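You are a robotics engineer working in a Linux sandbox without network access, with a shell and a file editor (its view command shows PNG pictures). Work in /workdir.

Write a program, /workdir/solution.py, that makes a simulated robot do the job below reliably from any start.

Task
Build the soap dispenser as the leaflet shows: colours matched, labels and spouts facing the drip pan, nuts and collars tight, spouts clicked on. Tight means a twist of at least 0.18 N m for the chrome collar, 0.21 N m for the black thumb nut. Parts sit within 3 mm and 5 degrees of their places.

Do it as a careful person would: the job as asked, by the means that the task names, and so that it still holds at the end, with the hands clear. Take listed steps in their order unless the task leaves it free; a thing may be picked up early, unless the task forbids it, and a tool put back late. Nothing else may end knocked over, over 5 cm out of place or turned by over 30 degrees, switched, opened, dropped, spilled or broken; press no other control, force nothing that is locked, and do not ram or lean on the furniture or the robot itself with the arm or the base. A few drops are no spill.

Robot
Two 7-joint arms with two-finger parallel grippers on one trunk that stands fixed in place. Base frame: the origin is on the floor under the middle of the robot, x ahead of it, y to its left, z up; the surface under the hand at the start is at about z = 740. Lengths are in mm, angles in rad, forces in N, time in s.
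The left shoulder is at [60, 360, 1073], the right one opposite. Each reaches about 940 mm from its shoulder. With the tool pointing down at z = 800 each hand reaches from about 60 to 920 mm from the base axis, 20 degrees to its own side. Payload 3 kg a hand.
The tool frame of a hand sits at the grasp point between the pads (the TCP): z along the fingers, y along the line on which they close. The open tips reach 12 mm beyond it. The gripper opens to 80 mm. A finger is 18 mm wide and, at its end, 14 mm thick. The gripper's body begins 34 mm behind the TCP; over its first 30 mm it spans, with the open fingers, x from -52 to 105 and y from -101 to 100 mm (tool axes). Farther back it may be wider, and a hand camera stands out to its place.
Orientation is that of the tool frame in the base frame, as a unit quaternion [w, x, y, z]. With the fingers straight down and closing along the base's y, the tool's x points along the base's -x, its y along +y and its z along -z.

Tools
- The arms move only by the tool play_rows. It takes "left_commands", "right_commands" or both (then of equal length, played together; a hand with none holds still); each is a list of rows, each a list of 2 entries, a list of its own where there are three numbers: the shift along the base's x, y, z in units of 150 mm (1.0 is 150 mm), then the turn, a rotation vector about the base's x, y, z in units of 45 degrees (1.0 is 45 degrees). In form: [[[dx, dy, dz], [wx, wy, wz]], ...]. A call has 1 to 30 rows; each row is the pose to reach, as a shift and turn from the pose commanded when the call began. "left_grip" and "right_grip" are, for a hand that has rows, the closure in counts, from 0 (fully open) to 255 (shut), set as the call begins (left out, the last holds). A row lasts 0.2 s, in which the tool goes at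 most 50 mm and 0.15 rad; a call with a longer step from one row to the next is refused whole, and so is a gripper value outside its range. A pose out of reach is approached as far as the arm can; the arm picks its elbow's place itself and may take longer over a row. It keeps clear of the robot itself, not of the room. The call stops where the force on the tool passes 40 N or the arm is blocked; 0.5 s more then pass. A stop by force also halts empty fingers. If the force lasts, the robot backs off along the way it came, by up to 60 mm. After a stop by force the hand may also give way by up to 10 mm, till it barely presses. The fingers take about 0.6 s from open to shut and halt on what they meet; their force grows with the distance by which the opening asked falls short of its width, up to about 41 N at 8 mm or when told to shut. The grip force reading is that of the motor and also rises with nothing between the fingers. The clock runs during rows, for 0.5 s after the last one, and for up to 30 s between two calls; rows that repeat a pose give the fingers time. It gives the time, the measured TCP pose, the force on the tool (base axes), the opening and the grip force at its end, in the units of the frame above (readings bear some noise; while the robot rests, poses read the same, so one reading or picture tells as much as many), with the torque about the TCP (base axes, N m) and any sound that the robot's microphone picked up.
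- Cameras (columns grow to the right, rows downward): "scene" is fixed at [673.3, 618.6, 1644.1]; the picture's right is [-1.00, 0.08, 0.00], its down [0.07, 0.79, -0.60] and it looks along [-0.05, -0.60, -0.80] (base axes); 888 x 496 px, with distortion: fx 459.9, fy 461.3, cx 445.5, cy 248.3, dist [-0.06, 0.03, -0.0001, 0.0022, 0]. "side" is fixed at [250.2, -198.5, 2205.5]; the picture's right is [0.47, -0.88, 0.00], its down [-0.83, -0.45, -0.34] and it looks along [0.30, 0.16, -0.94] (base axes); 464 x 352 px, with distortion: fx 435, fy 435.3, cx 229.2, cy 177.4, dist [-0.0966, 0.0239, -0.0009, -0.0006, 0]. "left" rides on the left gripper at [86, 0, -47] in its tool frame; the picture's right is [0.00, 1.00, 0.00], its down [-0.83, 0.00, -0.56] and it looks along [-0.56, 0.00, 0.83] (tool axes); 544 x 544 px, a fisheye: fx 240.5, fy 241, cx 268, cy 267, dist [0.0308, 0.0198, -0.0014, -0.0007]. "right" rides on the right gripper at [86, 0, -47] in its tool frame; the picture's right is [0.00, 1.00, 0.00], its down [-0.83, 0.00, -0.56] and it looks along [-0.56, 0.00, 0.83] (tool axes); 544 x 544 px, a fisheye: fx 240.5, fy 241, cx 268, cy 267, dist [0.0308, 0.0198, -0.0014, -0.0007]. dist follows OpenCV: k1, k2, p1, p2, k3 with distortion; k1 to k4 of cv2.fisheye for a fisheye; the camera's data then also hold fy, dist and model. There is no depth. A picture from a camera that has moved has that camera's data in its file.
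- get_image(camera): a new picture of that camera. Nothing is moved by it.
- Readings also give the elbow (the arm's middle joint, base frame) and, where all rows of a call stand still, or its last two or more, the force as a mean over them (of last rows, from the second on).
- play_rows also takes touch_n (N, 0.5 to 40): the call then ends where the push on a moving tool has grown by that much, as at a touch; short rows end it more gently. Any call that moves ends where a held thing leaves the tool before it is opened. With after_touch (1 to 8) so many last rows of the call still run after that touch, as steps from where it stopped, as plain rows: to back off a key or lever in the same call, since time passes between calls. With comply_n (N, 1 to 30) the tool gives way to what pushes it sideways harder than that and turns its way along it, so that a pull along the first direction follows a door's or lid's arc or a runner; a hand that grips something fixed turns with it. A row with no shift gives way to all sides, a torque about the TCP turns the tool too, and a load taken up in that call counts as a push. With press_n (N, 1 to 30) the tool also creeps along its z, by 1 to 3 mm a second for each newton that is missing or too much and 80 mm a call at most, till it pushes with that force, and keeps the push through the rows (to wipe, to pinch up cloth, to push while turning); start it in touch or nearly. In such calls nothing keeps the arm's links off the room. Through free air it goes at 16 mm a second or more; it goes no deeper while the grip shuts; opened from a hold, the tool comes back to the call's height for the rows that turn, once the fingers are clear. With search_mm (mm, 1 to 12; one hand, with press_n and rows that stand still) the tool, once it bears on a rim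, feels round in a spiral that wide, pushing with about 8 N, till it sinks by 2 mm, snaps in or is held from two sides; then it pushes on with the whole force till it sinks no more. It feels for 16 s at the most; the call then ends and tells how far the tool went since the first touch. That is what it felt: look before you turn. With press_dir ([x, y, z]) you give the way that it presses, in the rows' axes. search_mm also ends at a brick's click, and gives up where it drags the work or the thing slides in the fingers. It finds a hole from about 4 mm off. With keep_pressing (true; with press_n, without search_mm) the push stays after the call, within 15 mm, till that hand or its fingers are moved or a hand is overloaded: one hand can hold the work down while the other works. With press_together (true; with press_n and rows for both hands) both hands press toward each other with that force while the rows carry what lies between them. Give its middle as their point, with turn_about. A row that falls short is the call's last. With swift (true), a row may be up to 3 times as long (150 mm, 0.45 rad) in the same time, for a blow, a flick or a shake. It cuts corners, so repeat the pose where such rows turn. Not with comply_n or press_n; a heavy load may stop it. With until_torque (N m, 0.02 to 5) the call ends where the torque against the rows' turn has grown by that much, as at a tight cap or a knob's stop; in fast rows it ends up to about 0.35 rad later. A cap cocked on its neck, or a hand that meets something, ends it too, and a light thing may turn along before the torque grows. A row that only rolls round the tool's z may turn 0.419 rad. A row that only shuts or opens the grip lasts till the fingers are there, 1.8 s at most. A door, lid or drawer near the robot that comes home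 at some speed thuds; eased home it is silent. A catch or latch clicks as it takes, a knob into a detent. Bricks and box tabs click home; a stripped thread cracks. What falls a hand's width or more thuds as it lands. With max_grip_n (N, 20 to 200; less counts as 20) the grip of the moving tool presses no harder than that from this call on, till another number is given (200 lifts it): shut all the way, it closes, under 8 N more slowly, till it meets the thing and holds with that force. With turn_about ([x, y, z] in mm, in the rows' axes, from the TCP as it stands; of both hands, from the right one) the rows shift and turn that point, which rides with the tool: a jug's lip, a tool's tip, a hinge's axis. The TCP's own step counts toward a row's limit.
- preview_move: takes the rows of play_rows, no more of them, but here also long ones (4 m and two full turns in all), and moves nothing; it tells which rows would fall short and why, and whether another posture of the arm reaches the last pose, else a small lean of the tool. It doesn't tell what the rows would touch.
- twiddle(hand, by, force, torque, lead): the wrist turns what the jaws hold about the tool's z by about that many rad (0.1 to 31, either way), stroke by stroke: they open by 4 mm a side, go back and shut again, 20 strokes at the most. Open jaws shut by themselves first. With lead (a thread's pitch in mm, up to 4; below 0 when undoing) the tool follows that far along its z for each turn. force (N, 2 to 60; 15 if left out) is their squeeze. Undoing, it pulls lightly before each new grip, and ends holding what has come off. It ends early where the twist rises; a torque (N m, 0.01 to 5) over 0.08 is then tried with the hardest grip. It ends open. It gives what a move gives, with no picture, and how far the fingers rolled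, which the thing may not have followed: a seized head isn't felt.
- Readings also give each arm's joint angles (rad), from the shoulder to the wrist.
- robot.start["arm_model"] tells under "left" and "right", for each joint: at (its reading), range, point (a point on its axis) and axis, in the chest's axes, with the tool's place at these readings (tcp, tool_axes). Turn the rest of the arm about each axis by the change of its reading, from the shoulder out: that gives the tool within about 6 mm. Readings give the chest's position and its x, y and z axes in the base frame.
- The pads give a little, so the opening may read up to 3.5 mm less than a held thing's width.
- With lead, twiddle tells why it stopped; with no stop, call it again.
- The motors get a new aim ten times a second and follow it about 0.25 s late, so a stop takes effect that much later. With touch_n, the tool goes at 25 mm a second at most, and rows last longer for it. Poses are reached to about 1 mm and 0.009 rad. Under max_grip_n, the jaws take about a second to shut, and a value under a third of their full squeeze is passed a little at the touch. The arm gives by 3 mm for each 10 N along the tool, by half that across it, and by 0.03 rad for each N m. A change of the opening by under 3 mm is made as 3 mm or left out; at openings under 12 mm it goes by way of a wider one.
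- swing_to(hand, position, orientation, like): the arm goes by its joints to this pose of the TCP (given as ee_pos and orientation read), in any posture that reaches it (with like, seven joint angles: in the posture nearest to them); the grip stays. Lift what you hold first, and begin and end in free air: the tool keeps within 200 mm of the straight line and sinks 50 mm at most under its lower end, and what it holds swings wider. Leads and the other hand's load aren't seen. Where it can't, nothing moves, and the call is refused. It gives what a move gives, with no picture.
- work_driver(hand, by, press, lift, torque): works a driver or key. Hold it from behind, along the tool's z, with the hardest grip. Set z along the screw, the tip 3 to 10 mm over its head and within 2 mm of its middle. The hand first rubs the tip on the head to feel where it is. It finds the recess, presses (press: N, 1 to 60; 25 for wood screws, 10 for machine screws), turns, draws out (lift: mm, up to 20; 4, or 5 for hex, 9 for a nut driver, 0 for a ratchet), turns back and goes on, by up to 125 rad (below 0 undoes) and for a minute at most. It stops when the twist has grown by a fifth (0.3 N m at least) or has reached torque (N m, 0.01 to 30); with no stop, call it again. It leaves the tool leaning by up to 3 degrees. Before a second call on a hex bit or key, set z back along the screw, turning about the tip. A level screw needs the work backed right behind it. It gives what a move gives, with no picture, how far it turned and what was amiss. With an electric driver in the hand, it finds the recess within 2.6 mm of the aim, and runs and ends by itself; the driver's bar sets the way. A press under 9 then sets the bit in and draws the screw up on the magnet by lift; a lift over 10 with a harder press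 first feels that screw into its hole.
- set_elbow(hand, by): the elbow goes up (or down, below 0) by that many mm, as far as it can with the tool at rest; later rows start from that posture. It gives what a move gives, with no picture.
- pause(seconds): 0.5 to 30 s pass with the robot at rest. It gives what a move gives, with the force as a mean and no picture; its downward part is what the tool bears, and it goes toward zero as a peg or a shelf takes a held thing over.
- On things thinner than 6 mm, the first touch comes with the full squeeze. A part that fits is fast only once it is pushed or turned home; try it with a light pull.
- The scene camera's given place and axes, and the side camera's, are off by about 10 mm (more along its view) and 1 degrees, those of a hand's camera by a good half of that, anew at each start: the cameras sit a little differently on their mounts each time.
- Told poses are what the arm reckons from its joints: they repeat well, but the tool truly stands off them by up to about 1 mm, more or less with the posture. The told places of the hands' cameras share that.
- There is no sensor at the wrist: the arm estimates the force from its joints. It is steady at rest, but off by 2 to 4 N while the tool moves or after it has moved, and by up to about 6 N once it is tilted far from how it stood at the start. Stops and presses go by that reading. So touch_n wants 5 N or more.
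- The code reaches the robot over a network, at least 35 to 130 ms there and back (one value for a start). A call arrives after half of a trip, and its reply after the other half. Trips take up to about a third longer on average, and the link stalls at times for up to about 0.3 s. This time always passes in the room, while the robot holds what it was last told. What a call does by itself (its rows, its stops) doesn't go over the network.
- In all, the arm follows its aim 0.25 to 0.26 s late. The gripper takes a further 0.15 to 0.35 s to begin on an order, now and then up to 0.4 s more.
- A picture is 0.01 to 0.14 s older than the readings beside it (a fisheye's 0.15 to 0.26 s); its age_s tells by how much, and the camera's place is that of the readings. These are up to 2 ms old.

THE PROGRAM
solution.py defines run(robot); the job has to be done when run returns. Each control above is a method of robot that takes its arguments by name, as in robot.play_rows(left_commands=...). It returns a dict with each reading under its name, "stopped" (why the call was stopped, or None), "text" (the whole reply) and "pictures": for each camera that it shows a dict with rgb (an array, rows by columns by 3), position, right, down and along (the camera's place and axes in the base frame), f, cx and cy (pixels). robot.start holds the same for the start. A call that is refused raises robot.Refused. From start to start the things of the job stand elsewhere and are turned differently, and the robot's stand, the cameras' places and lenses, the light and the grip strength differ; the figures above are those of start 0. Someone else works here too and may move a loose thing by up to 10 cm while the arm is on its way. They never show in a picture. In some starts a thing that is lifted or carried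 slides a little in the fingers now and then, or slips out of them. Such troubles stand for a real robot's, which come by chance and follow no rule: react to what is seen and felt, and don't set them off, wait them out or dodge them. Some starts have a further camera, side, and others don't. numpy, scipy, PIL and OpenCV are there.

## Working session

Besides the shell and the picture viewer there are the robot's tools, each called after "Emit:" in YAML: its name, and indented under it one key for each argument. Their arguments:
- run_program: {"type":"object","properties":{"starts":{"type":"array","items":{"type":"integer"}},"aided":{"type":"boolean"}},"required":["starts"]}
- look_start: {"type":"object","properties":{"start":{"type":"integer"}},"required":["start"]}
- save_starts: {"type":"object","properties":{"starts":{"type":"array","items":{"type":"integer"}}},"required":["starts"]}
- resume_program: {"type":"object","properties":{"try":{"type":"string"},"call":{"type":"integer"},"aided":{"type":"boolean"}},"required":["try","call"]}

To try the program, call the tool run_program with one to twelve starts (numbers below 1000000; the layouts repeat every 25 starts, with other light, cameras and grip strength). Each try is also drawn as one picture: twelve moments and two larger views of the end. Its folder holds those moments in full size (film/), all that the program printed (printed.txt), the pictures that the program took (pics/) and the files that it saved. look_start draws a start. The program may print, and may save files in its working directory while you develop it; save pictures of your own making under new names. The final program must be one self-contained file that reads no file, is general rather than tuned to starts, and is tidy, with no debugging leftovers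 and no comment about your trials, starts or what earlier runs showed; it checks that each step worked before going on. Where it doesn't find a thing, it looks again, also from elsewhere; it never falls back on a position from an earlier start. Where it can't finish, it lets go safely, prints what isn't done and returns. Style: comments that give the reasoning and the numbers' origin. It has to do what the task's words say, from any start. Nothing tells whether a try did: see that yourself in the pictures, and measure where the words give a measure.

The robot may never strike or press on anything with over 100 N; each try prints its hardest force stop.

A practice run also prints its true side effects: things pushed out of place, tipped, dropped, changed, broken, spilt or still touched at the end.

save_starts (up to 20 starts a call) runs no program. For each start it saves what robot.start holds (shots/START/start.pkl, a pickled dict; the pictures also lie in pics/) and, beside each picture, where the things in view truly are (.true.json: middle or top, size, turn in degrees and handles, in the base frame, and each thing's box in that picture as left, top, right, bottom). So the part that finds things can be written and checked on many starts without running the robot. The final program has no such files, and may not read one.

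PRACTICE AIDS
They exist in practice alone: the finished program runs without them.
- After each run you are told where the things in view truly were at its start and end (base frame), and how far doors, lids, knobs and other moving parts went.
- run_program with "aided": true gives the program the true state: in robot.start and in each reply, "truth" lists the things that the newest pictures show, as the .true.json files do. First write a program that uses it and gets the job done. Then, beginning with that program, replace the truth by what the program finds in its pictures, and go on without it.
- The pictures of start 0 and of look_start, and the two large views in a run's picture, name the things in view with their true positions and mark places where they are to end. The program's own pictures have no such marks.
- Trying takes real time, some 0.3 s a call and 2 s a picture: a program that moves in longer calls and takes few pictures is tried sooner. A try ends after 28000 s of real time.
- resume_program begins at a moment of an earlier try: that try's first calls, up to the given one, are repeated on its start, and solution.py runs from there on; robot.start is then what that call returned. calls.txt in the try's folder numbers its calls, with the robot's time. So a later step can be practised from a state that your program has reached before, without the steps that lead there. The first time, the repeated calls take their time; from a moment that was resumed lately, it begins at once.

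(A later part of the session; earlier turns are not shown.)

Emit:
run_program:
  starts: [209,210,211,212,213,214,215,216,217]

```text
start 209: the program ran to its end; ended at 1498 s after 735 calls; force stops 0; side effects: none; picture: runs/027_start209/film.png
truly, at the start (base frame, mm): white drip pan middle [623.0, -10.0, 755.0], turned -90.0 degrees; steel grid middle [615.0, -264.0, 758.0], turned -81.0 degrees; green flask middle [674.0, 218.0, 803.0], turned 81.0 degrees; green name tile middle [628.0, 335.0, 762.0], turned -90.0 degrees; white pump middle [858.0, -240.0, 812.0], turned -90.0 degrees; orange flask middle [853.0, 345.0, 803.0], turned -90.0 degrees; orange name tile middle [628.0, 195.0, 762.0], turned -90.0 degrees; white pump middle [858.0, -295.0, 812.0], turned -90.0 degrees; purple flask middle [853.0, 195.0, 803.0], turned -90.0 degrees; purple name tile middle [628.0, 265.0, 762.0], turned -90.0 degrees; white pump middle [858.0, -350.0, 812.0], turned -90.0 degrees; steel locking bar middle [871.0, -10.0, 762.0], turned -90.0 degrees; chrome collar middle [643.0, 405.0, 749.0], turned -18.0 degrees; green spout middle [678.0, -420.0, 749.0], turned 11.0 degrees; chrome collar middle [876.0, 262.0, 757.0], turned 159.0 degrees; orange spout middle [711.0, -204.0, 759.0], turned -75.0 degrees
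truly, at the end (base frame, mm): white drip pan middle [716.0, -10.0, 767.0], turned -90.0 degrees; steel grid middle [716.0, -10.0, 774.0], turned -90.0 degrees; green flask middle [785.0, 61.0, 815.0], turned -91.0 degrees; green name tile middle [750.0, 61.0, 774.0], turned -91.0 degrees; white pump middle [785.0, 61.0, 841.0], turned -67.0 degrees; orange flask middle [784.0, -10.0, 815.0], turned -92.0 degrees; orange name tile middle [750.0, -10.0, 774.0], turned -90.0 degrees; white pump middle [784.0, -11.0, 841.0], turned -58.0 degrees; purple flask middle [784.0, -82.0, 815.0], turned -91.0 degrees; purple name tile middle [750.0, -82.0, 774.0], turned -91.0 degrees; white pump middle [784.0, -83.0, 841.0], turned -76.0 degrees; steel locking bar middle [785.0, -10.0, 853.0], turned -90.0 degrees; chrome collar middle [784.0, -10.0, 868.0], turned 14.0 degrees; green spout middle [762.0, 62.0, 903.0], turned -91.0 degrees; chrome collar middle [784.0, -82.0, 868.0], turned 121.0 degrees; orange spout middle [761.0, -10.0, 903.0], turned -92.0 degrees
735|1498 The dispenser is built.
t 1498 calls 735 pics 127 wall 2686 cpu 133 MB 389

start 210: the program ran to its end; ended at 1550 s after 781 calls; force stops 0; side effects: none; picture: runs/027_start210/film.png
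truly, at the start (base frame, mm): white drip pan middle [623.0, -10.0, 755.0], turned -90.0 degrees; steel grid middle [629.0, -351.0, 758.0], turned 75.0 degrees; green flask middle [690.0, 231.0, 803.0], turned -108.0 degrees; green name tile middle [628.0, 335.0, 762.0], turned -90.0 degrees; white pump middle [858.0, -240.0, 812.0], turned -90.0 degrees; orange flask middle [884.0, 340.0, 803.0], turned -174.0 degrees; orange name tile middle [628.0, 195.0, 762.0], turned -90.0 degrees; white pump middle [858.0, -295.0, 812.0], turned -90.0 degrees; purple flask middle [872.0, 186.0, 803.0], turned -144.0 degrees; purple name tile middle [628.0, 265.0, 762.0], turned -90.0 degrees; white pump middle [858.0, -350.0, 812.0], turned -90.0 degrees; steel locking bar middle [871.0, -10.0, 762.0], turned -90.0 degrees; chrome collar middle [578.0, 239.0, 754.0], turned 143.0 degrees; green spout middle [861.0, -426.0, 751.0], turned 21.0 degrees; chrome collar middle [819.0, 265.0, 757.0], turned -145.0 degrees; orange spout middle [790.0, -218.0, 759.0], turned -177.0 degrees
truly, at the end (base frame, mm): white drip pan middle [715.0, -9.0, 767.0], turned -91.0 degrees; steel grid middle [715.0, -9.0, 774.0], turned 89.0 degrees; green flask middle [784.0, 62.0, 815.0], turned -92.0 degrees; green name tile middle [749.0, 62.0, 774.0], turned -90.0 degrees; white pump middle [784.0, 62.0, 841.0], turned -70.0 degrees; orange flask middle [784.0, -10.0, 815.0], turned -91.0 degrees; orange name tile middle [749.0, -9.0, 774.0], turned -90.0 degrees; white pump middle [783.0, -10.0, 841.0], turned -72.0 degrees; purple flask middle [783.0, -82.0, 815.0], turned -91.0 degrees; purple name tile middle [748.0, -81.0, 774.0], turned -90.0 degrees; white pump middle [783.0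, -83.0, 841.0], turned -76.0 degrees; steel locking bar middle [784.0, -9.0, 853.0], turned 89.0 degrees; chrome collar middle [783.0, -82.0, 868.0], turned 88.0 degrees; green spout middle [761.0, 62.0, 903.0], turned -91.0 degrees; chrome collar middle [784.0, -10.0, 868.0], turned 176.0 degrees; orange spout middle [761.0, -9.0, 903.0], turned -92.0 degrees
781|1550 The dispenser is built.
t 1550 calls 781 pics 143 wall 2820 cpu 164 MB 390

start 211: the program ran to its end; ended at 1740 s after 854 calls; force stops 0; side effects: none; picture: runs/027_start211/film.png
truly, at the start (base frame, mm): white drip pan middle [581.0, -32.0, 754.0], turned 85.0 degrees; steel grid middle [604.0, -291.0, 758.0], turned -70.0 degrees; green flask middle [853.0, 220.0, 803.0], turned -90.0 degrees; green name tile middle [628.0, 285.0, 762.0], turned -90.0 degrees; white pump middle [858.0, -290.0, 812.0], turned -90.0 degrees; orange flask middle [779.0, 224.0, 803.0], turned -171.0 degrees; orange name tile middle [628.0, 145.0, 762.0], turned -90.0 degrees; white pump middle [858.0, -345.0, 812.0], turned -90.0 degrees; purple flask middle [878.0, 144.0, 803.0], turned 115.0 degrees; purple name tile middle [628.0, 215.0, 762.0], turned -90.0 degrees; white pump middle [858.0, -400.0, 812.0], turned -90.0 degrees; steel locking bar middle [871.0, -60.0, 762.0], turned -90.0 degrees; chrome collar middle [693.0, 302.0, 757.0], turned 106.0 degrees; green spout middle [868.0, -513.0, 751.0], turned -85.0 degrees; chrome collar middle [583.0, 151.0, 755.0], turned -65.0 degrees; orange spout middle [813.0, -266.0, 759.0], turned 178.0 degrees
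truly, at the end (base frame, mm): white drip pan middle [715.0, -61.0, 767.0], turned 90.0 degrees; steel grid middle [715.0, -61.0, 774.0], turned -90.0 degrees; green flask middle [784.0, 11.0, 815.0], turned -91.0 degrees; green name tile middle [750.0, 10.0, 774.0], turned -90.0 degrees; white pump middle [784.0, 11.0, 841.0], turned -63.0 degrees; orange flask middle [784.0, -61.0, 815.0], turned -92.0 degrees; orange name tile middle [749.0, -61.0, 774.0], turned -90.0 degrees; white pump middle [783.0, -61.0, 841.0], turned -53.0 degrees; purple flask middle [783.0, -133.0, 815.0], turned -91.0 degrees; purple name tile middle [749.0, -133.0, 774.0], turned -90.0 degrees; white pump middle [782.0, -133.0, 841.0], turned -66.0 degrees; steel locking bar middle [784.0, -61.0, 853.0], turned -91.0 degrees; chrome collar middle [784.0, 11.0, 868.0], turned 60.0 degrees; green spout middle [761.0, 11.0, 903.0], turned -90.0 degrees; chrome collar middle [783.0, -133.0, 868.0], turned -83.0 degrees; orange spout middle [761.0, -61.0, 903.0], turned -91.0 degrees
106|231 grid: the hand met something on its way down
138|323 grid: it slipped out of the fingers
761|1552 green spout: the jaws shut to 0.0 mm, not 23.5
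854|1740 The dispenser is built.
t 1740 calls 854 pics 164 wall 3052 cpu 186 MB 384

start 212: the program ran to its end; ended at 1532 s after 776 calls; force stops 0; side effects: none; picture: runs/027_start212/film.png
truly, at the start (base frame, mm): white drip pan middle [602.0, -149.0, 755.0], turned -93.0 degrees; steel grid middle [855.0, -511.0, 756.0], turned 175.0 degrees; green flask middle [853.0, 170.0, 803.0], turned -90.0 degrees; green name tile middle [628.0, 235.0, 762.0], turned -90.0 degrees; white pump middle [858.0, -340.0, 812.0], turned -90.0 degrees; orange flask middle [853.0, 245.0, 803.0], turned -90.0 degrees; orange name tile middle [628.0, 95.0, 762.0], turned -90.0 degrees; white pump middle [858.0, -395.0, 812.0], turned -90.0 degrees; purple flask middle [944.0, 180.0, 799.0], turned 59.0 degrees; purple name tile middle [628.0, 165.0, 762.0], turned -90.0 degrees; white pump middle [858.0, -450.0, 812.0], turned -90.0 degrees; steel locking bar middle [871.0, -110.0, 762.0], turned -90.0 degrees; chrome collar middle [762.0, 204.0, 757.0], turned 62.0 degrees; green spout middle [718.0, -494.0, 759.0], turned -19.0 degrees; chrome collar middle [702.0, 253.0, 757.0], turned -89.0 degrees; orange spout middle [651.0, -328.0, 759.0], turned -115.0 degrees
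truly, at the end (base frame, mm): white drip pan middle [715.0, -110.0, 767.0], turned -91.0 degrees; steel grid middle [715.0, -110.0, 774.0], turned -91.0 degrees; green flask middle [785.0, -38.0, 815.0], turned -91.0 degrees; green name tile middle [750.0, -38.0, 774.0], turned -91.0 degrees; white pump middle [784.0, -38.0, 841.0], turned -61.0 degrees; orange flask middle [784.0, -110.0, 815.0], turned -91.0 degrees; orange name tile middle [750.0, -110.0, 774.0], turned -90.0 degrees; white pump middle [784.0, -110.0, 841.0], turned -70.0 degrees; purple flask middle [783.0, -182.0, 815.0], turned -91.0 degrees; purple name tile middle [749.0, -182.0, 774.0], turned -90.0 degrees; white pump middle [783.0, -182.0, 841.0], turned -71.0 degrees; steel locking bar middle [785.0, -111.0, 853.0], turned 90.0 degrees; chrome collar middle [783.0, -182.0, 868.0], turned 25.0 degrees; green spout middle [762.0, -39.0, 903.0], turned -89.0 degrees; chrome collar middle [784.0, -110.0, 868.0], turned -116.0 degrees; orange spout middle [761.0, -110.0, 903.0], turned -90.0 degrees
776|1532 The dispenser is built.
t 1532 calls 776 pics 142 wall 2607 cpu 156 MB 389

start 213: the program ran to its end; ended at 1504 s after 758 calls; force stops 0; side effects: none; picture: runs/027_start213/film.png
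truly, at the start (base frame, mm): white drip pan middle [623.0, -10.0, 755.0], turned -90.0 degrees; steel grid middle [645.0, -393.0, 758.0], turned -167.0 degrees; green flask middle [836.0, 202.0, 803.0], turned -151.0 degrees; green name tile middle [628.0, 335.0, 762.0], turned -90.0 degrees; white pump middle [858.0, -240.0, 812.0], turned -90.0 degrees; orange flask middle [845.0, 281.0, 803.0], turned -158.0 degrees; orange name tile middle [628.0, 195.0, 762.0], turned -90.0 degrees; white pump middle [858.0, -295.0, 812.0], turned -90.0 degrees; purple flask middle [941.0, 314.0, 799.0], turned -29.0 degrees; purple name tile middle [628.0, 265.0, 762.0], turned -90.0 degrees; white pump middle [858.0, -350.0, 812.0], turned -90.0 degrees; steel locking bar middle [871.0, -10.0, 762.0], turned -90.0 degrees; chrome collar middle [583.0, 267.0, 756.0], turned 108.0 degrees; green spout middle [728.0, -492.0, 751.0], turned -17.0 degrees; chrome collar middle [750.0, 276.0, 757.0], turned 172.0 degrees; orange spout middle [731.0, -212.0, 759.0], turned 126.0 degrees
truly, at the end (base frame, mm): white drip pan middle [714.0, -10.0, 767.0], turned -90.0 degrees; steel grid middle [714.0, -11.0, 774.0], turned -90.0 degrees; green flask middle [784.0, 61.0, 815.0], turned -91.0 degrees; green name tile middle [749.0, 61.0, 774.0], turned -89.0 degrees; white pump middle [784.0, 61.0, 841.0], turned -69.0 degrees; orange flask middle [783.0, -11.0, 815.0], turned -91.0 degrees; orange name tile middle [748.0, -10.0, 774.0], turned -90.0 degrees; white pump middle [783.0, -11.0, 841.0], turned -64.0 degrees; purple flask middle [783.0, -83.0, 815.0], turned -91.0 degrees; purple name tile middle [749.0, -83.0, 774.0], turned -90.0 degrees; white pump middle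 [783.0, -83.0, 841.0], turned -75.0 degrees; steel locking bar middle [784.0, -10.0, 853.0], turned -90.0 degrees; chrome collar middle [783.0, -11.0, 868.0], turned 60.0 degrees; green spout middle [761.0, 61.0, 903.0], turned -90.0 degrees; chrome collar middle [784.0, 61.0, 868.0], turned 142.0 degrees; orange spout middle [760.0, -11.0, 903.0], turned -89.0 degrees
83|183 grid: the hand met something on its way down
758|1504 The dispenser is built.
t 1504 calls 758 pics 138 wall 2669 cpu 144 MB 389

start 214: the program ran to its end; ended at 1634 s after 786 calls; force stops 0; side effects: none; picture: runs/027_start214/film.png
truly, at the start (base frame, mm): white drip pan middle [634.0, -10.0, 755.0], turned -91.0 degrees; steel grid middle [631.0, -290.0, 758.0], turned 86.0 degrees; green flask middle [610.0, 367.0, 795.0], turned -67.0 degrees; green name tile middle [628.0, 285.0, 762.0], turned -90.0 degrees; white pump middle [858.0, -290.0, 812.0], turned -90.0 degrees; orange flask middle [898.0, 291.0, 803.0], turned -136.0 degrees; orange name tile middle [628.0, 145.0, 762.0], turned -90.0 degrees; white pump middle [858.0, -345.0, 812.0], turned -90.0 degrees; purple flask middle [865.0, 133.0, 803.0], turned -166.0 degrees; purple name tile middle [628.0, 215.0, 762.0], turned -90.0 degrees; white pump middle [858.0, -400.0, 812.0], turned -90.0 degrees; steel locking bar middle [871.0, -60.0, 762.0], turned -90.0 degrees; chrome collar middle [708.0, 214.0, 757.0], turned 56.0 degrees; green spout middle [772.0, -502.0, 751.0], turned 167.0 degrees; chrome collar middle [790.0, 212.0, 757.0], turned -78.0 degrees; orange spout middle [803.0, -289.0, 759.0], turned -1.0 degrees
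truly, at the end (base frame, mm): white drip pan middle [715.0, -61.0, 767.0], turned -90.0 degrees; steel grid middle [715.0, -62.0, 774.0], turned 90.0 degrees; green flask middle [783.0, 11.0, 815.0], turned -90.0 degrees; green name tile middle [749.0, 11.0, 774.0], turned -90.0 degrees; white pump middle [783.0, 11.0, 841.0], turned -69.0 degrees; orange flask middle [784.0, -61.0, 815.0], turned -91.0 degrees; orange name tile middle [749.0, -61.0, 774.0], turned -90.0 degrees; white pump middle [783.0, -61.0, 841.0], turned -66.0 degrees; purple flask middle [784.0, -133.0, 815.0], turned -91.0 degrees; purple name tile middle [750.0, -133.0, 774.0], turned -90.0 degrees; white pump middle [784.0, -133.0, 841.0], turned -69.0 degrees; steel locking bar middle [784.0, -60.0, 853.0], turned 90.0 degrees; chrome collar middle [784.0, -61.0, 868.0], turned 22.0 degrees; green spout middle [760.0, 10.0, 903.0], turned -88.0 degrees; chrome collar middle [784.0, -133.0, 868.0], turned -122.0 degrees; orange spout middle [761.0, -62.0, 903.0], turned -89.0 degrees
786|1634 The dispenser is built.
t 1634 calls 786 pics 150 wall 2829 cpu 158 MB 389

start 215: the program ran to its end; ended at 1451 s after 736 calls; force stops 0; side effects: none; picture: runs/027_start215/film.png
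truly, at the start (base frame, mm): white drip pan middle [621.0, -55.0, 755.0], turned 83.0 degrees; steel grid middle [611.0, -440.0, 758.0], turned -100.0 degrees; green flask middle [673.0, 121.0, 803.0], turned 167.0 degrees; green name tile middle [628.0, 235.0, 762.0], turned -90.0 degrees; white pump middle [858.0, -340.0, 812.0], turned -90.0 degrees; orange flask middle [735.0, 234.0, 803.0], turned -82.0 degrees; orange name tile middle [628.0, 95.0, 762.0], turned -90.0 degrees; white pump middle [858.0, -395.0, 812.0], turned -90.0 degrees; purple flask middle [883.0, 97.0, 803.0], turned -163.0 degrees; purple name tile middle [628.0, 165.0, 762.0], turned -90.0 degrees; white pump middle [858.0, -450.0, 812.0], turned -90.0 degrees; steel locking bar middle [871.0, -110.0, 762.0], turned -90.0 degrees; chrome collar middle [590.0, 165.0, 757.0], turned -149.0 degrees; green spout middle [815.0, -534.0, 751.0], turned 92.0 degrees; chrome collar middle [673.0, 257.0, 757.0], turned -91.0 degrees; orange spout middle [788.0, -325.0, 759.0], turned 151.0 degrees
truly, at the end (base frame, mm): white drip pan middle [714.0, -111.0, 767.0], turned 90.0 degrees; steel grid middle [714.0, -111.0, 774.0], turned -91.0 degrees; green flask middle [783.0, -39.0, 815.0], turned -91.0 degrees; green name tile middle [749.0, -38.0, 774.0], turned -89.0 degrees; white pump middle [783.0, -39.0, 841.0], turned -56.0 degrees; orange flask middle [783.0, -110.0, 815.0], turned -91.0 degrees; orange name tile middle [749.0, -111.0, 774.0], turned -90.0 degrees; white pump middle [783.0, -111.0, 841.0], turned -70.0 degrees; purple flask middle [783.0, -182.0, 815.0], turned -91.0 degrees; purple name tile middle [748.0, -182.0, 774.0], turned -90.0 degrees; white pump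 middle [783.0, -182.0, 841.0], turned -64.0 degrees; steel locking bar middle [784.0, -111.0, 853.0], turned 90.0 degrees; chrome collar middle [783.0, -110.0, 868.0], turned -172.0 degrees; green spout middle [760.0, -39.0, 903.0], turned -89.0 degrees; chrome collar middle [783.0, -39.0, 868.0], turned -125.0 degrees; orange spout middle [760.0, -110.0, 903.0], turned -91.0 degrees
736|1451 The dispenser is built.
t 1451 calls 736 pics 129 wall 2728 cpu 141 MB 389

start 216: the program ran to its end; ended at 1405 s after 729 calls; force stops 0; side effects: none; picture: runs/027_start216/film.png
truly, at the start (base frame, mm): white drip pan middle [623.0, -60.0, 755.0], turned -90.0 degrees; steel grid middle [658.0, -363.0, 758.0], turned 91.0 degrees; green flask middle [786.0, 165.0, 803.0], turned -94.0 degrees; green name tile middle [628.0, 285.0, 762.0], turned -90.0 degrees; white pump middle [858.0, -290.0, 812.0], turned -90.0 degrees; orange flask middle [692.0, 286.0, 803.0], turned 18.0 degrees; orange name tile middle [628.0, 145.0, 762.0], turned -90.0 degrees; white pump middle [858.0, -345.0, 812.0], turned -90.0 degrees; purple flask middle [939.0, 312.0, 799.0], turned 37.0 degrees; purple name tile middle [628.0, 215.0, 762.0], turned -90.0 degrees; white pump middle [858.0, -400.0, 812.0], turned -90.0 degrees; steel locking bar middle [871.0, -60.0, 762.0], turned -90.0 degrees; chrome collar middle [878.0, 150.0, 757.0], turned 55.0 degrees; green spout middle [806.0, -442.0, 764.0], turned 174.0 degrees; chrome collar middle [704.0, 360.0, 749.0], turned -12.0 degrees; orange spout middle [788.0, -269.0, 759.0], turned -89.0 degrees
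truly, at the end (base frame, mm): white drip pan middle [714.0, -60.0, 767.0], turned -90.0 degrees; steel grid middle [715.0, -60.0, 774.0], turned -90.0 degrees; green flask middle [784.0, 11.0, 815.0], turned -91.0 degrees; green name tile middle [749.0, 12.0, 774.0], turned -90.0 degrees; white pump middle [784.0, 11.0, 841.0], turned -72.0 degrees; orange flask middle [784.0, -60.0, 815.0], turned -91.0 degrees; orange name tile middle [749.0, -60.0, 774.0], turned -90.0 degrees; white pump middle [783.0, -60.0, 841.0], turned -69.0 degrees; purple flask middle [783.0, -132.0, 815.0], turned -91.0 degrees; purple name tile middle [749.0, -132.0, 774.0], turned -90.0 degrees; white pump middle [784.0, -132.0, 841.0], turned -71.0 degrees; steel locking bar middle [784.0, -60.0, 853.0], turned 90.0 degrees; chrome collar middle [783.0, -132.0, 868.0], turned 5.0 degrees; green spout middle [761.0, 11.0, 903.0], turned -90.0 degrees; chrome collar middle [784.0, 11.0, 868.0], turned -127.0 degrees; orange spout middle [761.0, -61.0, 903.0], turned -89.0 degrees
729|1405 The dispenser is built.
t 1405 calls 729 pics 128 wall 2531 cpu 138 MB 389

start 217: the program ran to its end; ended at 1581 s after 805 calls; force stops 0; side effects: none; picture: runs/027_start217/film.png
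truly, at the start (base frame, mm): white drip pan middle [617.0, -26.0, 755.0], turned 86.0 degrees; steel grid middle [677.0, -446.0, 758.0], turned 101.0 degrees; green flask middle [681.0, 213.0, 803.0], turned 68.0 degrees; green name tile middle [628.0, 285.0, 762.0], turned -90.0 degrees; white pump middle [858.0, -290.0, 812.0], turned -90.0 degrees; orange flask middle [682.0, 303.0, 803.0], turned 83.0 degrees; orange name tile middle [628.0, 145.0, 762.0], turned -90.0 degrees; white pump middle [858.0, -345.0, 812.0], turned -90.0 degrees; purple flask middle [942.0, 256.0, 799.0], turned -144.0 degrees; purple name tile middle [628.0, 215.0, 762.0], turned -90.0 degrees; white pump middle [858.0, -400.0, 812.0], turned -90.0 degrees; steel locking bar middle [871.0, -60.0, 762.0], turned -90.0 degrees; chrome collar middle [589.0, 148.0, 757.0], turned -79.0 degrees; green spout middle [834.0, -502.0, 751.0], turned -14.0 degrees; chrome collar middle [770.0, 264.0, 757.0], turned 18.0 degrees; orange spout middle [750.0, -275.0, 759.0], turned -90.0 degrees
truly, at the end (base frame, mm): white drip pan middle [716.0, -60.0, 767.0], turned 90.0 degrees; steel grid middle [716.0, -60.0, 774.0], turned -90.0 degrees; green flask middle [785.0, 11.0, 815.0], turned -91.0 degrees; green name tile middle [751.0, 12.0, 774.0], turned -90.0 degrees; white pump middle [785.0, 11.0, 841.0], turned -68.0 degrees; orange flask middle [784.0, -61.0, 815.0], turned -91.0 degrees; orange name tile middle [750.0, -60.0, 774.0], turned -90.0 degrees; white pump middle [784.0, -61.0, 841.0], turned -84.0 degrees; purple flask middle [784.0, -133.0, 815.0], turned -91.0 degrees; purple name tile middle [749.0, -132.0, 774.0], turned -90.0 degrees; white pump middle [784.0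, -132.0, 841.0], turned -80.0 degrees; steel locking bar middle [785.0, -61.0, 853.0], turned 90.0 degrees; chrome collar middle [784.0, -133.0, 868.0], turned -104.0 degrees; green spout middle [762.0, 11.0, 903.0], turned -90.0 degrees; chrome collar middle [784.0, -61.0, 868.0], turned -21.0 degrees; orange spout middle [761.0, -60.0, 903.0], turned -91.0 degrees
138|286 grid: its place is not as it was seen before
805|1581 The dispenser is built.
t 1581 calls 805 pics 150 wall 2708 cpu 159 MB 389
```

```bash
cd /workdir && for k in 211 213 217; do echo == $k; grep -n "PRINT" runs/027_start$k/log.txt | cut -c1-160; done; grep -n -B14 -A12 "hand met" runs/027_start213/log.txt | cut -c1-190
```

```text
== 211
151:106|231 PRINT grid: the hand met something on its way down
192:138|323 PRINT grid: it slipped out of the fingers
1050:761|1552 PRINT green spout: the jaws shut to 0.0 mm, not 23.5
1170:854|1740 PRINT The dispenser is built.
== 213
117:83|183 PRINT grid: the hand met something on its way down
1037:758|1504 PRINT The dispenser is built.
== 217
189:138|286 PRINT grid: its place is not as it was seen before
1091:805|1581 PRINT The dispenser is built.
103-75|164 LABEL gtile 0.0,0.0,0.0,0.0,0.0,0.0,0.0,0.0
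104-75|164 LABEL otile 0.0,0.0,0.0,0.0,0.0,0.0,0.0,0.0
105-75|164 LABEL ptile 0.0,0.0,0.0,0.0,0.0,0.0,0.0,0.0
106-75|164 PLAN grid 647.3,-401.7,757.9 t0  right lean 0>0 w4/16 final cost 0.3
107-77|175     r travel 31 647.3,-401.5,837.4 d -0.0,0.1,0.2 a0.4 F 1.4,-2.7,-2.4 Mz-0.04 j-0.454 q0.2,0.5,-0.3,0.2 g16.5/0  
108-78|175   fit approach grid e0.61 d 0.0,0.0,-0.1 r -0.0,0.0,-0.0  pic 28
109-78|175   fit <genexpr> grid e0.61 d 0.0,0.0,-0.0 r -0.0,0.0,0.0  pic 28
110-78|175   fit <genexpr> grid e0.53 d 0.1,0.0,0.0 r -0.0,0.0,0.0  pic 28
111-78|175   fit <genexpr> grid e0.53 d -0.6,-0.1,-0.0 r -0.0,0.0,0.0  pic 28
112-79|176     r line 1 647.5,-402.5,828.8 d 0.1,-0.9,-0.3 a0.4 F 1.5,-1.0,-1.9 Mz-0.07 j-0.443 q0.2,0.5,-0.3,0.2 g16.5/0  
113-80|179     r line 12 647.5,-400.9,780.3 d 0.1,0.7,8.2 a0.3 F 2.8,0.5,-0.7 Mz-0.01 j-0.473 q0.2,0.6,-0.2,0.3 g16.5/0 12 (right hand): the force on the tool changed by as much as 
114-81|180     r line 2 647.5,-400.9,780.2 d 0.1,0.7,8.1 a0.3 F 2.6,0.4,-0.7 Mz-0.06 j-0.471 q0.2,0.6,-0.2,0.3 g16.5/0 2 (right hand): the force on the tool changed by as much as  
115-82|181     r grip 1 647.5,-400.9,780.2 d 0.0,0.0,0.0 a0.0 F 2.7,0.5,-0.5 Mz-0.07 j-0.471 q0.2,0.6,-0.2,0.3 g16.5/0  
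116-83|183     r line 4 647.0,-401.4,845.3 d -0.5,-0.5,0.1 a0.1 F 2.1,-1.5,-0.9 Mz-0.17 j-0.431 q0.2,0.5,-0.3,0.2 g16.5/0  
117:83|183 PRINT grid: the hand met something on its way down
118-83|183 LET_GO 
119-83|183 REVIEW 
120-84|187     r travel 18 667.6,-401.0,899.6 d 0.2,0.6,-0.4 a0.3 F 1.7,-1.3,-0.8 Mz-0.05 j1.260 q0.5,0.5,-0.6,0.4 g80.0/0  
121-86|188 ELBOW right 0.59>0.43 None
122-87|191     r travel 13 667.4,-401.8,900.1 d 0.0,-0.2,0.1 a0.3 F 2.7,-1.3,-0.6 Mz-0.16 j-0.134 q0.1,0.4,-0.2,0.1 g80.0/0  
123-89|194     r travel 10 644.7,-440.7,900.3 d -0.2,-0.1,0.3 a0.2 F 0.4,-0.5,-1.0 Mz-0.09 j-1.189 q-0.1,0.4,-0.0,0.0 g80.0/0  
124-91|197     r travel 10 667.5,-401.4,899.9 d 0.1,0.2,-0.1 a0.4 F 3.7,-2.3,-0.1 Mz0.02 j-2.100 q-0.2,0.4,0.2,-0.1 g80.0/0  
125-93|200     r travel 10 712.6,-401.6,900.0 d 0.2,0.0,-0.0 a0.5 F 3.2,-1.1,-0.1 Mz-0.09 j-3.063 q-0.4,0.5,0.3,-0.2 g80.0/0  
126-94|200   fit confirm gspout e0.79 d -0.1,-0.8,-0.1 r 0.0,-0.0,-0.4  pic 33
127-94|200   fit confirm pspout e0.68 d 0.8,0.1,-0.0 r -0.0,0.0,0.4  pic 33
128-94|200 SEARCH review 4s grid 645.4,-392.6,757.8 t0 e0.71 
129-94|200 LABEL gtile 0.0,0.0,0.0,0.0,0.0,0.0,0.0,0.0
```

View /workdir/runs/027_start211/film.png

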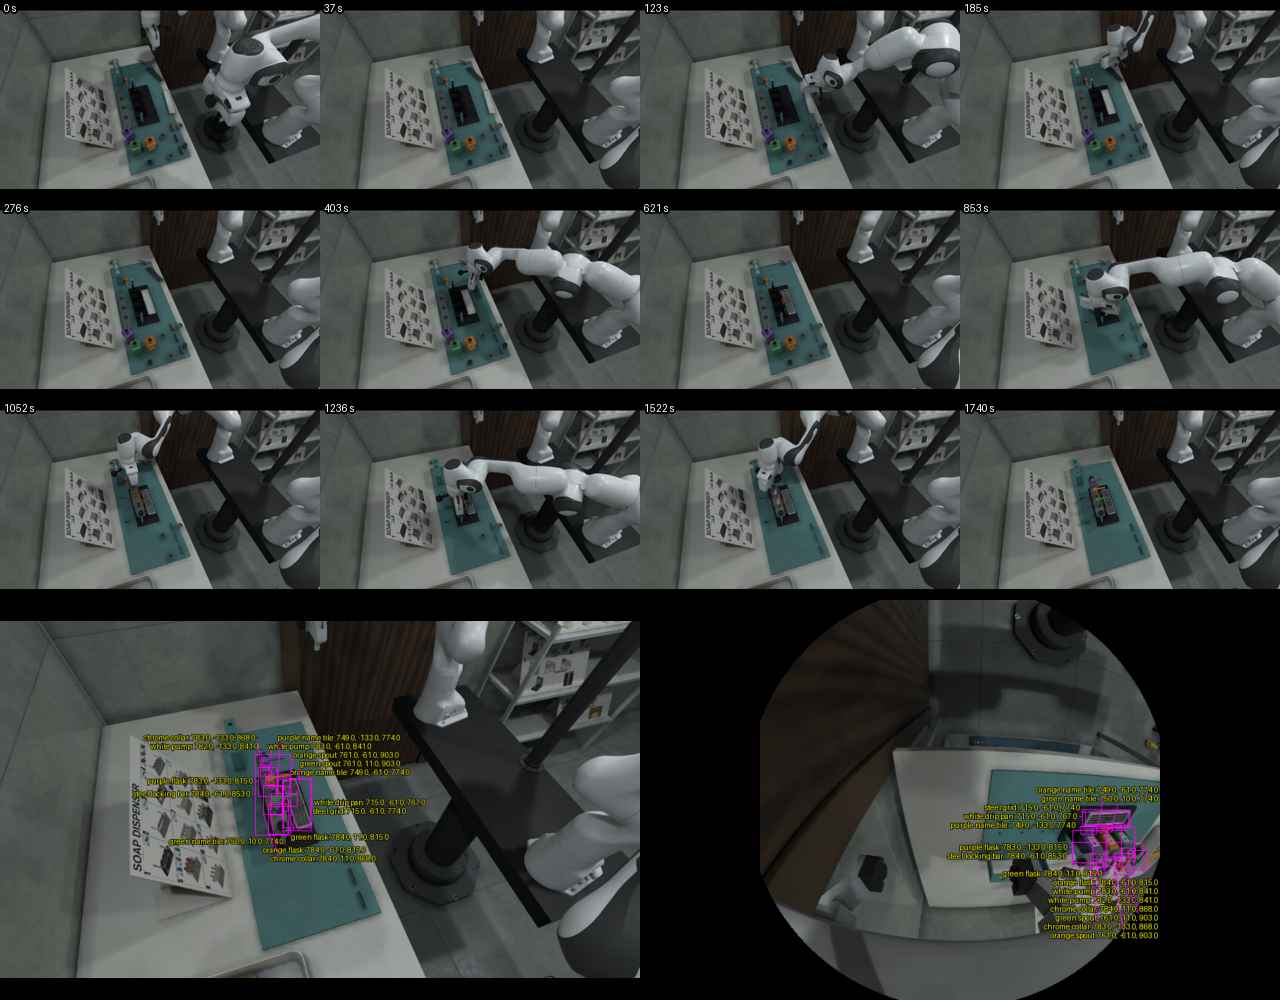

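```bash
cd /workdir && grep -n "grid" runs/027_start211/log.txt | head -40 | cut -c1-150; echo; sed -n 160,215p runs/027_start217/log.txt | grep -v "travel\|LABEL" | cut -c1-170
```

```text
38:43|62 SEARCH search_table 52s gflask 852.5,220.1,803.6 t0 e0.65 ; oflask 778.6,224.4,803.9 t0 e0.71 ; pflask 878.3,144.0,803.5 t0 e0.66 ; pan 580.5
120:84|172 PLAN grid 602.1,-291.2,758.0 t0  right lean 0>0 w4/16 final cost 0.5
124:88|185   fit approach grid e0.69 d 1.6,0.7,-0.1 r 0.0,0.0,-1.6  pic 29
125:88|185   fit <genexpr> grid e0.70 d -0.0,0.0,-0.0 r 0.0,0.0,-0.0  pic 29
126:88|185   fit <genexpr> grid e0.59 d 0.3,-1.0,-0.1 r 0.0,0.0,-0.0  pic 29
127:88|185   fit <genexpr> grid e0.56 d -0.3,0.9,-0.1 r 0.0,0.0,-0.0  pic 29
128:88|185 INSPECT grid
134:97|207 SEARCH inspect 4s grid 595.3,-294.1,758.0 t0 e0.47 
138:97|207 PLAN grid 595.3,-294.1,758.0 t0  right lean 0>0 w4/16 final cost 0.5
142:101|223   fit approach grid e0.49 d 0.1,0.1,0.1 r 0.0,0.0,-0.0  pic 33
143:101|223   fit <genexpr> grid e0.49 d 0.0,-0.0,0.0 r 0.0,0.0,0.0  pic 33
144:101|223   fit <genexpr> grid e0.42 d 0.1,-0.3,-0.0 r 0.0,0.0,-0.0  pic 33
145:101|223   fit <genexpr> grid e0.43 d 0.0,-0.2,0.0 r 0.0,0.0,-0.0  pic 33
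151:106|231 PRINT grid: the hand met something on its way down
165:120|264 SEARCH review 8s grid 602.3,-291.3,758.0 t0 e0.57 
169:120|264 INSPECT grid
175:129|295 SEARCH inspect 6s grid 604.1,-290.6,758.1 t0 e0.67 
179:129|295 PLAN grid 604.1,-290.6,758.1 t0  right lean 0>0 w4/16 final cost 4.5
183:133|314   fit approach grid e0.68 d -0.0,-0.0,0.0 r 0.0,0.0,0.0  pic 42
184:133|314   fit <genexpr> grid e0.68 d 0.0,0.0,0.0 r 0.0,0.0,-0.0  pic 42
185:133|314   fit <genexpr> grid e0.58 d 0.2,-0.6,0.1 r -0.0,0.0,-0.0  pic 42
186:133|314   fit <genexpr> grid e0.55 d -0.3,0.8,-0.0 r 0.0,0.0,-0.0  pic 42
192:138|323 PRINT grid: it slipped out of the fingers
206:150|346 SEARCH review 4s grid 636.6,-202.0,761.8 t4 e0.60 
210:150|346 INSPECT grid
214:157|371 SEARCH inspect 7s grid 637.2,-201.8,764.6 t7 e0.74 
218:157|371 PLAN grid 637.2,-201.8,764.6 t7 aside left lean 7>0 w4/16 to 635.1,-173.9 cost 7.3
220:159|382   fit approach grid e0.76 d -0.2,-0.0,-0.1 r -0.0,0.0,-0.0  pic 50
221:159|382   fit <genexpr> grid e0.76 d -0.0,0.0,-0.0 r -0.0,-0.0,-0.0  pic 50
222:159|382   fit <genexpr> grid e0.61 d -0.7,0.2,-0.1 r -0.0,0.0,0.0  pic 50
223:159|382   fit <genexpr> grid e0.59 d 0.8,-0.2,0.0 r 0.0,0.0,-0.0  pic 50
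229:165|391   fit check_hold grid e0.70 d -0.1,0.2,0.5 r -0.1,0.0,-0.0  pic 51
230:165|391   fit check_hold grid e0.69 d -0.0,-0.5,4.5 r -0.1,0.0,-0.0  pic 51
231:165|391   fit check_hold grid e0.56 d -0.2,0.7,1.4 r -0.5,0.1,-0.1  pic 51
232:165|391   fit check_hold grid e0.57 d 0.5,0.8,2.6 r 1.5,-0.2,0.4  pic 51
233:165|391   fit check_hold grid e0.48 d -0.3,1.3,1.0 r 2.1,0.1,0.5  pic 51
238:169|397 INSPECT grid
243:176|417 SEARCH inspect 2s grid 635.6,-173.7,758.3 t0 e0.72 
247:176|417 PLAN grid 635.6,-173.7,758.3 t0  left lean 0>0 w4/16 final cost 0.4
250:179|427   fit approach grid e0.73 d -0.1,0.0,0.1 r -0.0,-0.0,0.0  pic 55

126|268   fit check_hold grid e0.45 d 0.0,0.9,2.6 r 1.9,0.3,0.1  pic 44
126|268   fit check_hold grid e0.34 d 0.1,-0.8,-0.4 r -0.2,-0.0,-0.0  pic 44
127|269     r line 1 677.7,-445.9,793.9 d 0.3,0.0,0.1 a0.3 F -0.3,0.4,-1.2 Mz-0.09 j1.038 q0.2,0.7,-0.3,0.3 g3.1/37  
128|271     r line 6 677.7,-446.3,771.7 d 0.3,-0.4,6.9 a0.3 F -0.7,0.4,-0.5 Mz-0.06 j1.028 q0.1,0.7,-0.3,0.3 g3.1/37 6 (right hand): the force on the tool changed by as m
129|272     r grip 1 677.8,-446.2,771.6 d 0.1,0.1,-0.1 a0.5 F -1.0,-0.2,0.3 Mz-0.09 j1.035 q0.1,0.7,-0.3,0.3 g16.2/0  
130|274     r line 6 677.4,-446.1,836.8 d -0.4,0.1,0.2 a0.0 F -0.9,-0.3,-1.0 Mz-0.13 j1.068 q0.2,0.6,-0.3,0.3 g16.2/0  
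130|274 MEASURE_HOSTS grid
138|286   base measure_hosts e0.75 d 0.1,-0.3 r-0.01 784.0,-60.2 pic 48
138|286   fit <genexpr> pan e0.89 d 0.3,0.4,-0.1 r -0.1,-1.0,0.0  pic 48
138|286   fit <genexpr> pan e0.89 d 0.3,0.6,-2.3 r -1.5,-1.0,-0.0  pic 48
138|286   fit <genexpr> pan e0.84 d 0.3,0.2,-2.5 r -1.8,-0.9,0.0  pic 48
138|286   fit <genexpr> pan e0.84 d 0.4,-1.5,-3.4 r -2.3,-0.7,-0.0  pic 48
138|286   fit <genexpr> pan e0.76 d 0.4,-3.0,-3.3 r -2.3,-0.9,-0.0  pic 48
138|286   fit <genexpr> pan e0.58 d 0.3,-0.9,-2.4 r -1.4,-1.1,-0.0  pic 48
138|286   fit <genexpr> pan e0.56 d 0.3,0.0,-2.5 r -1.4,-1.1,-0.0  pic 48
138|286   fit <genexpr> pan e0.56 d 0.2,4.3,-1.6 r -0.2,-0.7,0.2  pic 48
138|286   fit <genexpr> pan e0.89 d 0.3,0.3,-2.3 r 1.3,-1.0,0.0  pic 48
138|286   fit <genexpr> pan e0.87 d 0.3,0.5,-2.7 r 1.4,-0.9,0.0  pic 48
138|286   fit <genexpr> pan e0.87 d 0.3,3.5,-2.8 r 1.3,-0.8,0.0  pic 48
138|286   fit <genexpr> pan e0.70 d 0.4,-0.3,-3.2 r 0.6,-0.9,-0.0  pic 48
138|286   fit <genexpr> pan e0.70 d 0.4,2.7,-3.2 r 0.6,-0.8,-0.0  pic 48
138|286   fit <genexpr> pan e0.65 d 0.3,2.6,-2.5 r 1.3,-1.0,0.0  pic 48
138|286   fit <genexpr> pan e0.60 d 0.3,2.1,-2.4 r 1.3,-1.1,0.0  pic 48
138|286 PERCHED pan False
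138|286   fit measure_hosts pan e0.89 d -0.0,0.1,0.2 r 0.1,-0.2,0.1  pic 48
138|286 PRINT grid: its place is not as it was seen before
138|286 LET_GO 
138|286 INSPECT grid
139|289 ELBOW right 0.46>0.29 None
143|299 ELBOW right 0.45>0.33 None
148|311 SEARCH inspect 2s grid 678.0,-446.6,758.6 t0 e0.68 
148|311 PLAN grid 678.0,-446.6,758.6 t0  right lean 0>0 w4/16 final cost 4.5
151|323   fit approach grid e0.70 d -0.1,0.0,-0.1 r -0.0,-0.0,0.0  pic 52
151|323   fit <genexpr> grid e0.70 d -0.0,0.0,-0.0 r -0.0,-0.0,0.0  pic 52
151|323   fit <genexpr> grid e0.54 d -0.0,0.1,0.1 r 0.0,-0.0,-0.0  pic 52
151|323   fit <genexpr> grid e0.56 d 0.2,-0.8,0.0 r -0.0,-0.0,0.0  pic 52
152|324     r line 1 678.2,-446.7,829.4 d 0.3,-0.1,-0.3 a0.1 F -0.5,0.4,-1.1 Mz-0.04 j1.084 q0.1,0.6,-0.3,0.3 g16.4/0  
153|327     r line 12 677.7,-446.6,773.3 d -0.2,-0.0,0.6 a0.1 F -0.4,0.4,-0.8 Mz-0.11 j1.059 q0.1,0.7,-0.2,0.3 g16.4/0  
154|328     r grip 1 677.5,-446.6,773.3 d -0.2,-0.0,0.0 a0.5 F -0.6,1.0,-0.9 Mz-0.12 j1.052 q0.1,0.7,-0.2,0.3 g3.1/37  
155|329     r line 1 677.5,-446.6,788.6 d 0.0,0.0,0.3 a0.0 F -1.0,0.6,-0.8 Mz-0.18 j1.058 q0.1,0.7,-0.2,0.3 g3.1/37  
157|334   fit check_hold grid e0.69 d 0.1,-0.1,0.4 r 0.0,-0.1,-0.1  pic 53
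157|334   fit check_hold grid e0.69 d 0.1,-0.1,4.4 r 0.0,-0.1,-0.1  pic 53
157|334   fit check_hold grid e0.52 d 0.2,-1.2,-1.0 r -1.8,-0.1,-0.1  pic 53
157|334   fit check_hold grid e0.41 d 0.1,-0.8,2.7 r -1.8,-0.1,-0.1  pic 53
```

```bash
cd /workdir && cat dev/n1.py | head -40; cat dev/rec.py; sed -n 38p runs/027_start211/log.txt | tr ';' '\n' | cut -c1-100; sed -n 126,140p runs/027_start211/log.txt | cut -c1-150
```

```text
# offline: search again for a dropped part in recorded pictures.  run part-index first last x y
exec(open('/workdir/dev/rec.py').read())
import sys
for a in sys.argv[1:]:
    run,name,first,last,x,y=a.split(':'); first,last,x,y=map(int,(first,last,x,y))
    R=Run(run); w=R.w; f=[f for f in R.fits if f[2]<=last][-1]; R.state(f); R.job.steps()
    for p in w.parts: p.placed=p.T is not None and (p is w.base or p.host is not None and p.host.T is not None and np.linalg.norm((p.host.T@p.on_host-p.T)[:3,3])<15)
    part=[p for p in w.parts if name in p.name and p.T is None][0]; part.last=shift(x,y,850); views=[R.view(n) for n in range(first,last+1)]; t0=time.time()
    w.search([part],views,np.array([x,y])-200.,np.array([x,y])+200.,0.3)
    print(a,'None' if part.T is None else ('e%.2f'%w.evidence(part,part.T,part.views),part.middle.round(1).tolist(),part.T[:3,2].round(2).tolist()),'%.0fs'%(time.time()-t0),[(t['centre'],t['tilt']) for t in R.truth(last) if name in t['name']],flush=True)
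import os; os.chdir('/workdir')
exec(open('/workdir/dev/env.py').read().replace('[1-5]*','[1-6]*'))
class Replay:
    """gives the recorded replies in order"""
    class Refused(Exception): pass
    def __init__(s,name):
        s.d=pickle.load(open(glob.glob(f'runs/{name}/rec.pkl')[0],'rb')); s.start=s.d['start']; s.k=0
        s.files=[f for f in sorted(glob.glob(f'runs/{name}/pics/*.png'),key=lambda f:int(os.path.basename(f).split('_')[0])) if not os.path.basename(f).startswith('000')]
    def reply(s,k):
        r=s.d['calls'][k][2]
        if isinstance(r,dict) and r.get('pictures'): r=dict(r,pictures={c:dict(p,rgb=cv2.imread(s.files[p['rgb']])[...,::-1] if isinstance(p['rgb'],int) else cv2.imdecode(p['rgb'],1)) for c,p in r['pictures'].items()})
        return r
    def __getattr__(s,name):
        def call(**k):
            while s.d['calls'][s.k][0]!=name: s.k+=1
            s.k+=1; return s.reply(s.k-1)
        return call
class Run:
    """views of a recorded run, with the cameras calibrated afresh"""
    def __init__(s,name):
        s.r=r=Replay(name); s.job=j=Job(r); s.w=j.world; s.fits=r.d['fits']; s.pics=[]; rd=dict(r.start); s.cache={}
        for k,(n,kw,q) in enumerate(r.d['calls']):
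            if n=='get_image': s.pics.append((k,kw['camera'],dict(rd)))
            elif isinstance(q,dict): rd.update(q)
        f=f'runs/{name}/cal.pkl'
        if os.path.exists(f) and not os.environ.get('RECAL'):
            cams,s.w.mat.T,s.base=pickle.load(open(f,'rb'))
            for a,c in zip(j.arms,cams): a.camera.__dict__.update(c)
        else:
            j.search_table=lambda v:None; j.travel=lambda *a,**k:None; cnt=itertools.count()
            j.look=lambda arm,T=None,gap=None:s.view(next(cnt)); j.begin(); s.base=s.w.base.T
            pickle.dump(([a.camera.__dict__ for a in j.arms],s.w.mat.T,s.base),open(f,'wb'))
    def view(s,n):
        if n not in s.cache:
            k,h,rd=s.pics[n]; s.job.readings.update(rd); arm=s.job.arms[h=='right']; s.cache[n]=arm.view=View(s.r.reply(k)['pictures'][h],arm.camera,arm.told,arm.gap)
        return s.cache[n]
    def truth(s,n): return s.r.d['calls'][s.pics[n][0]][2].get('truth')
    def state(s,fit):
        for p,T in zip(s.w.parts,fit[6]): p.T=T
        return s.w.parts[fit[1]],s.view(fit[2])
43|62 SEARCH search_table 52s gflask 852.5,220.1,803.6 t0 e0.65 
 oflask 778.6,224.4,803.9 t0 e0.71 
 pflask 878.3,144.0,803.5 t0 e0.66 
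 pan 580.5,-31.7,752.2 t6 e0.84 
 grid 602.1,-291.2,758.0 t0 e0.61 
 gspout 867.4,-513.3,751.6 t0 e0.63 
 ospout 813.1,-265.4,759.8 t0 e0.72 
 pspout 656.3,-436.6,759.6 t0 e0.58 
 nut 803.7,300.4,756.1 t0 e0.56 
 nut 599.1,269.0,757.4 t1 e0.57 
 collar 692.8,302.1,756.5 t0 e0.73 
 collar 583.1,151.1,756.4 t26 e0.72 
 collar 697.0,184.6,756.5 t0 e0.68 
88|185   fit <genexpr> grid e0.59 d 0.3,-1.0,-0.1 r 0.0,0.0,-0.0  pic 29
88|185   fit <genexpr> grid e0.56 d -0.3,0.9,-0.1 r 0.0,0.0,-0.0  pic 29
88|185 INSPECT grid
89|188     r travel 12 520.0,-530.3,1030.3 d -0.0,-0.6,0.3 a0.2 F -0.7,-0.6,-1.1 Mz-0.14 j-0.333 q-0.1,-0.1,-0.2,-0.0 g16.5/0  
91|197     l travel 34 565.9,-254.1,812.9 d 0.3,-0.0,-0.1 a0.2 F 1.9,1.0,0.9 Mz0.11 j-2.630 q0.7,1.3,0.5,-0.5 g79.9/0  
93|198 ELBOW left 0.52>0.35 None
94|202     l travel 19 565.1,-254.3,813.1 d -0.5,-0.2,0.1 a0.2 F 2.2,1.1,0.3 Mz0.22 j-1.663 q0.8,1.2,0.2,-0.2 g79.9/0  
96|207     l travel 19 565.6,-254.0,813.4 d -0.0,0.1,0.4 a0.2 F 0.0,0.4,2.4 Mz-0.05 j-0.653 q0.8,1.2,0.1,-0.1 g79.9/0  
97|207 SEARCH inspect 4s grid 595.3,-294.1,758.0 t0 e0.47 
97|207 LABEL gtile 0.0,0.0,0.0,0.0,0.0,0.0,0.0,0.0
97|207 LABEL otile 0.0,0.0,0.0,0.0,0.0,0.0,0.0,0.0
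97|207 LABEL ptile 0.0,0.0,0.0,0.0,0.0,0.0,0.0,0.0
97|207 PLAN grid 595.3,-294.1,758.0 t0  right lean 0>0 w4/16 final cost 0.5
98|218     l travel 23 520.6,669.3,1029.9 d 0.6,-0.7,-0.1 a0.3 F 2.6,1.7,0.2 Mz0.02 j-0.618 q-0.1,0.1,-0.5,0.0 g79.9/0  
99|220 STRAIGHTEN left -0.5,0.1,-0.1,2.1,0.0,1.0,-0.6 None
```

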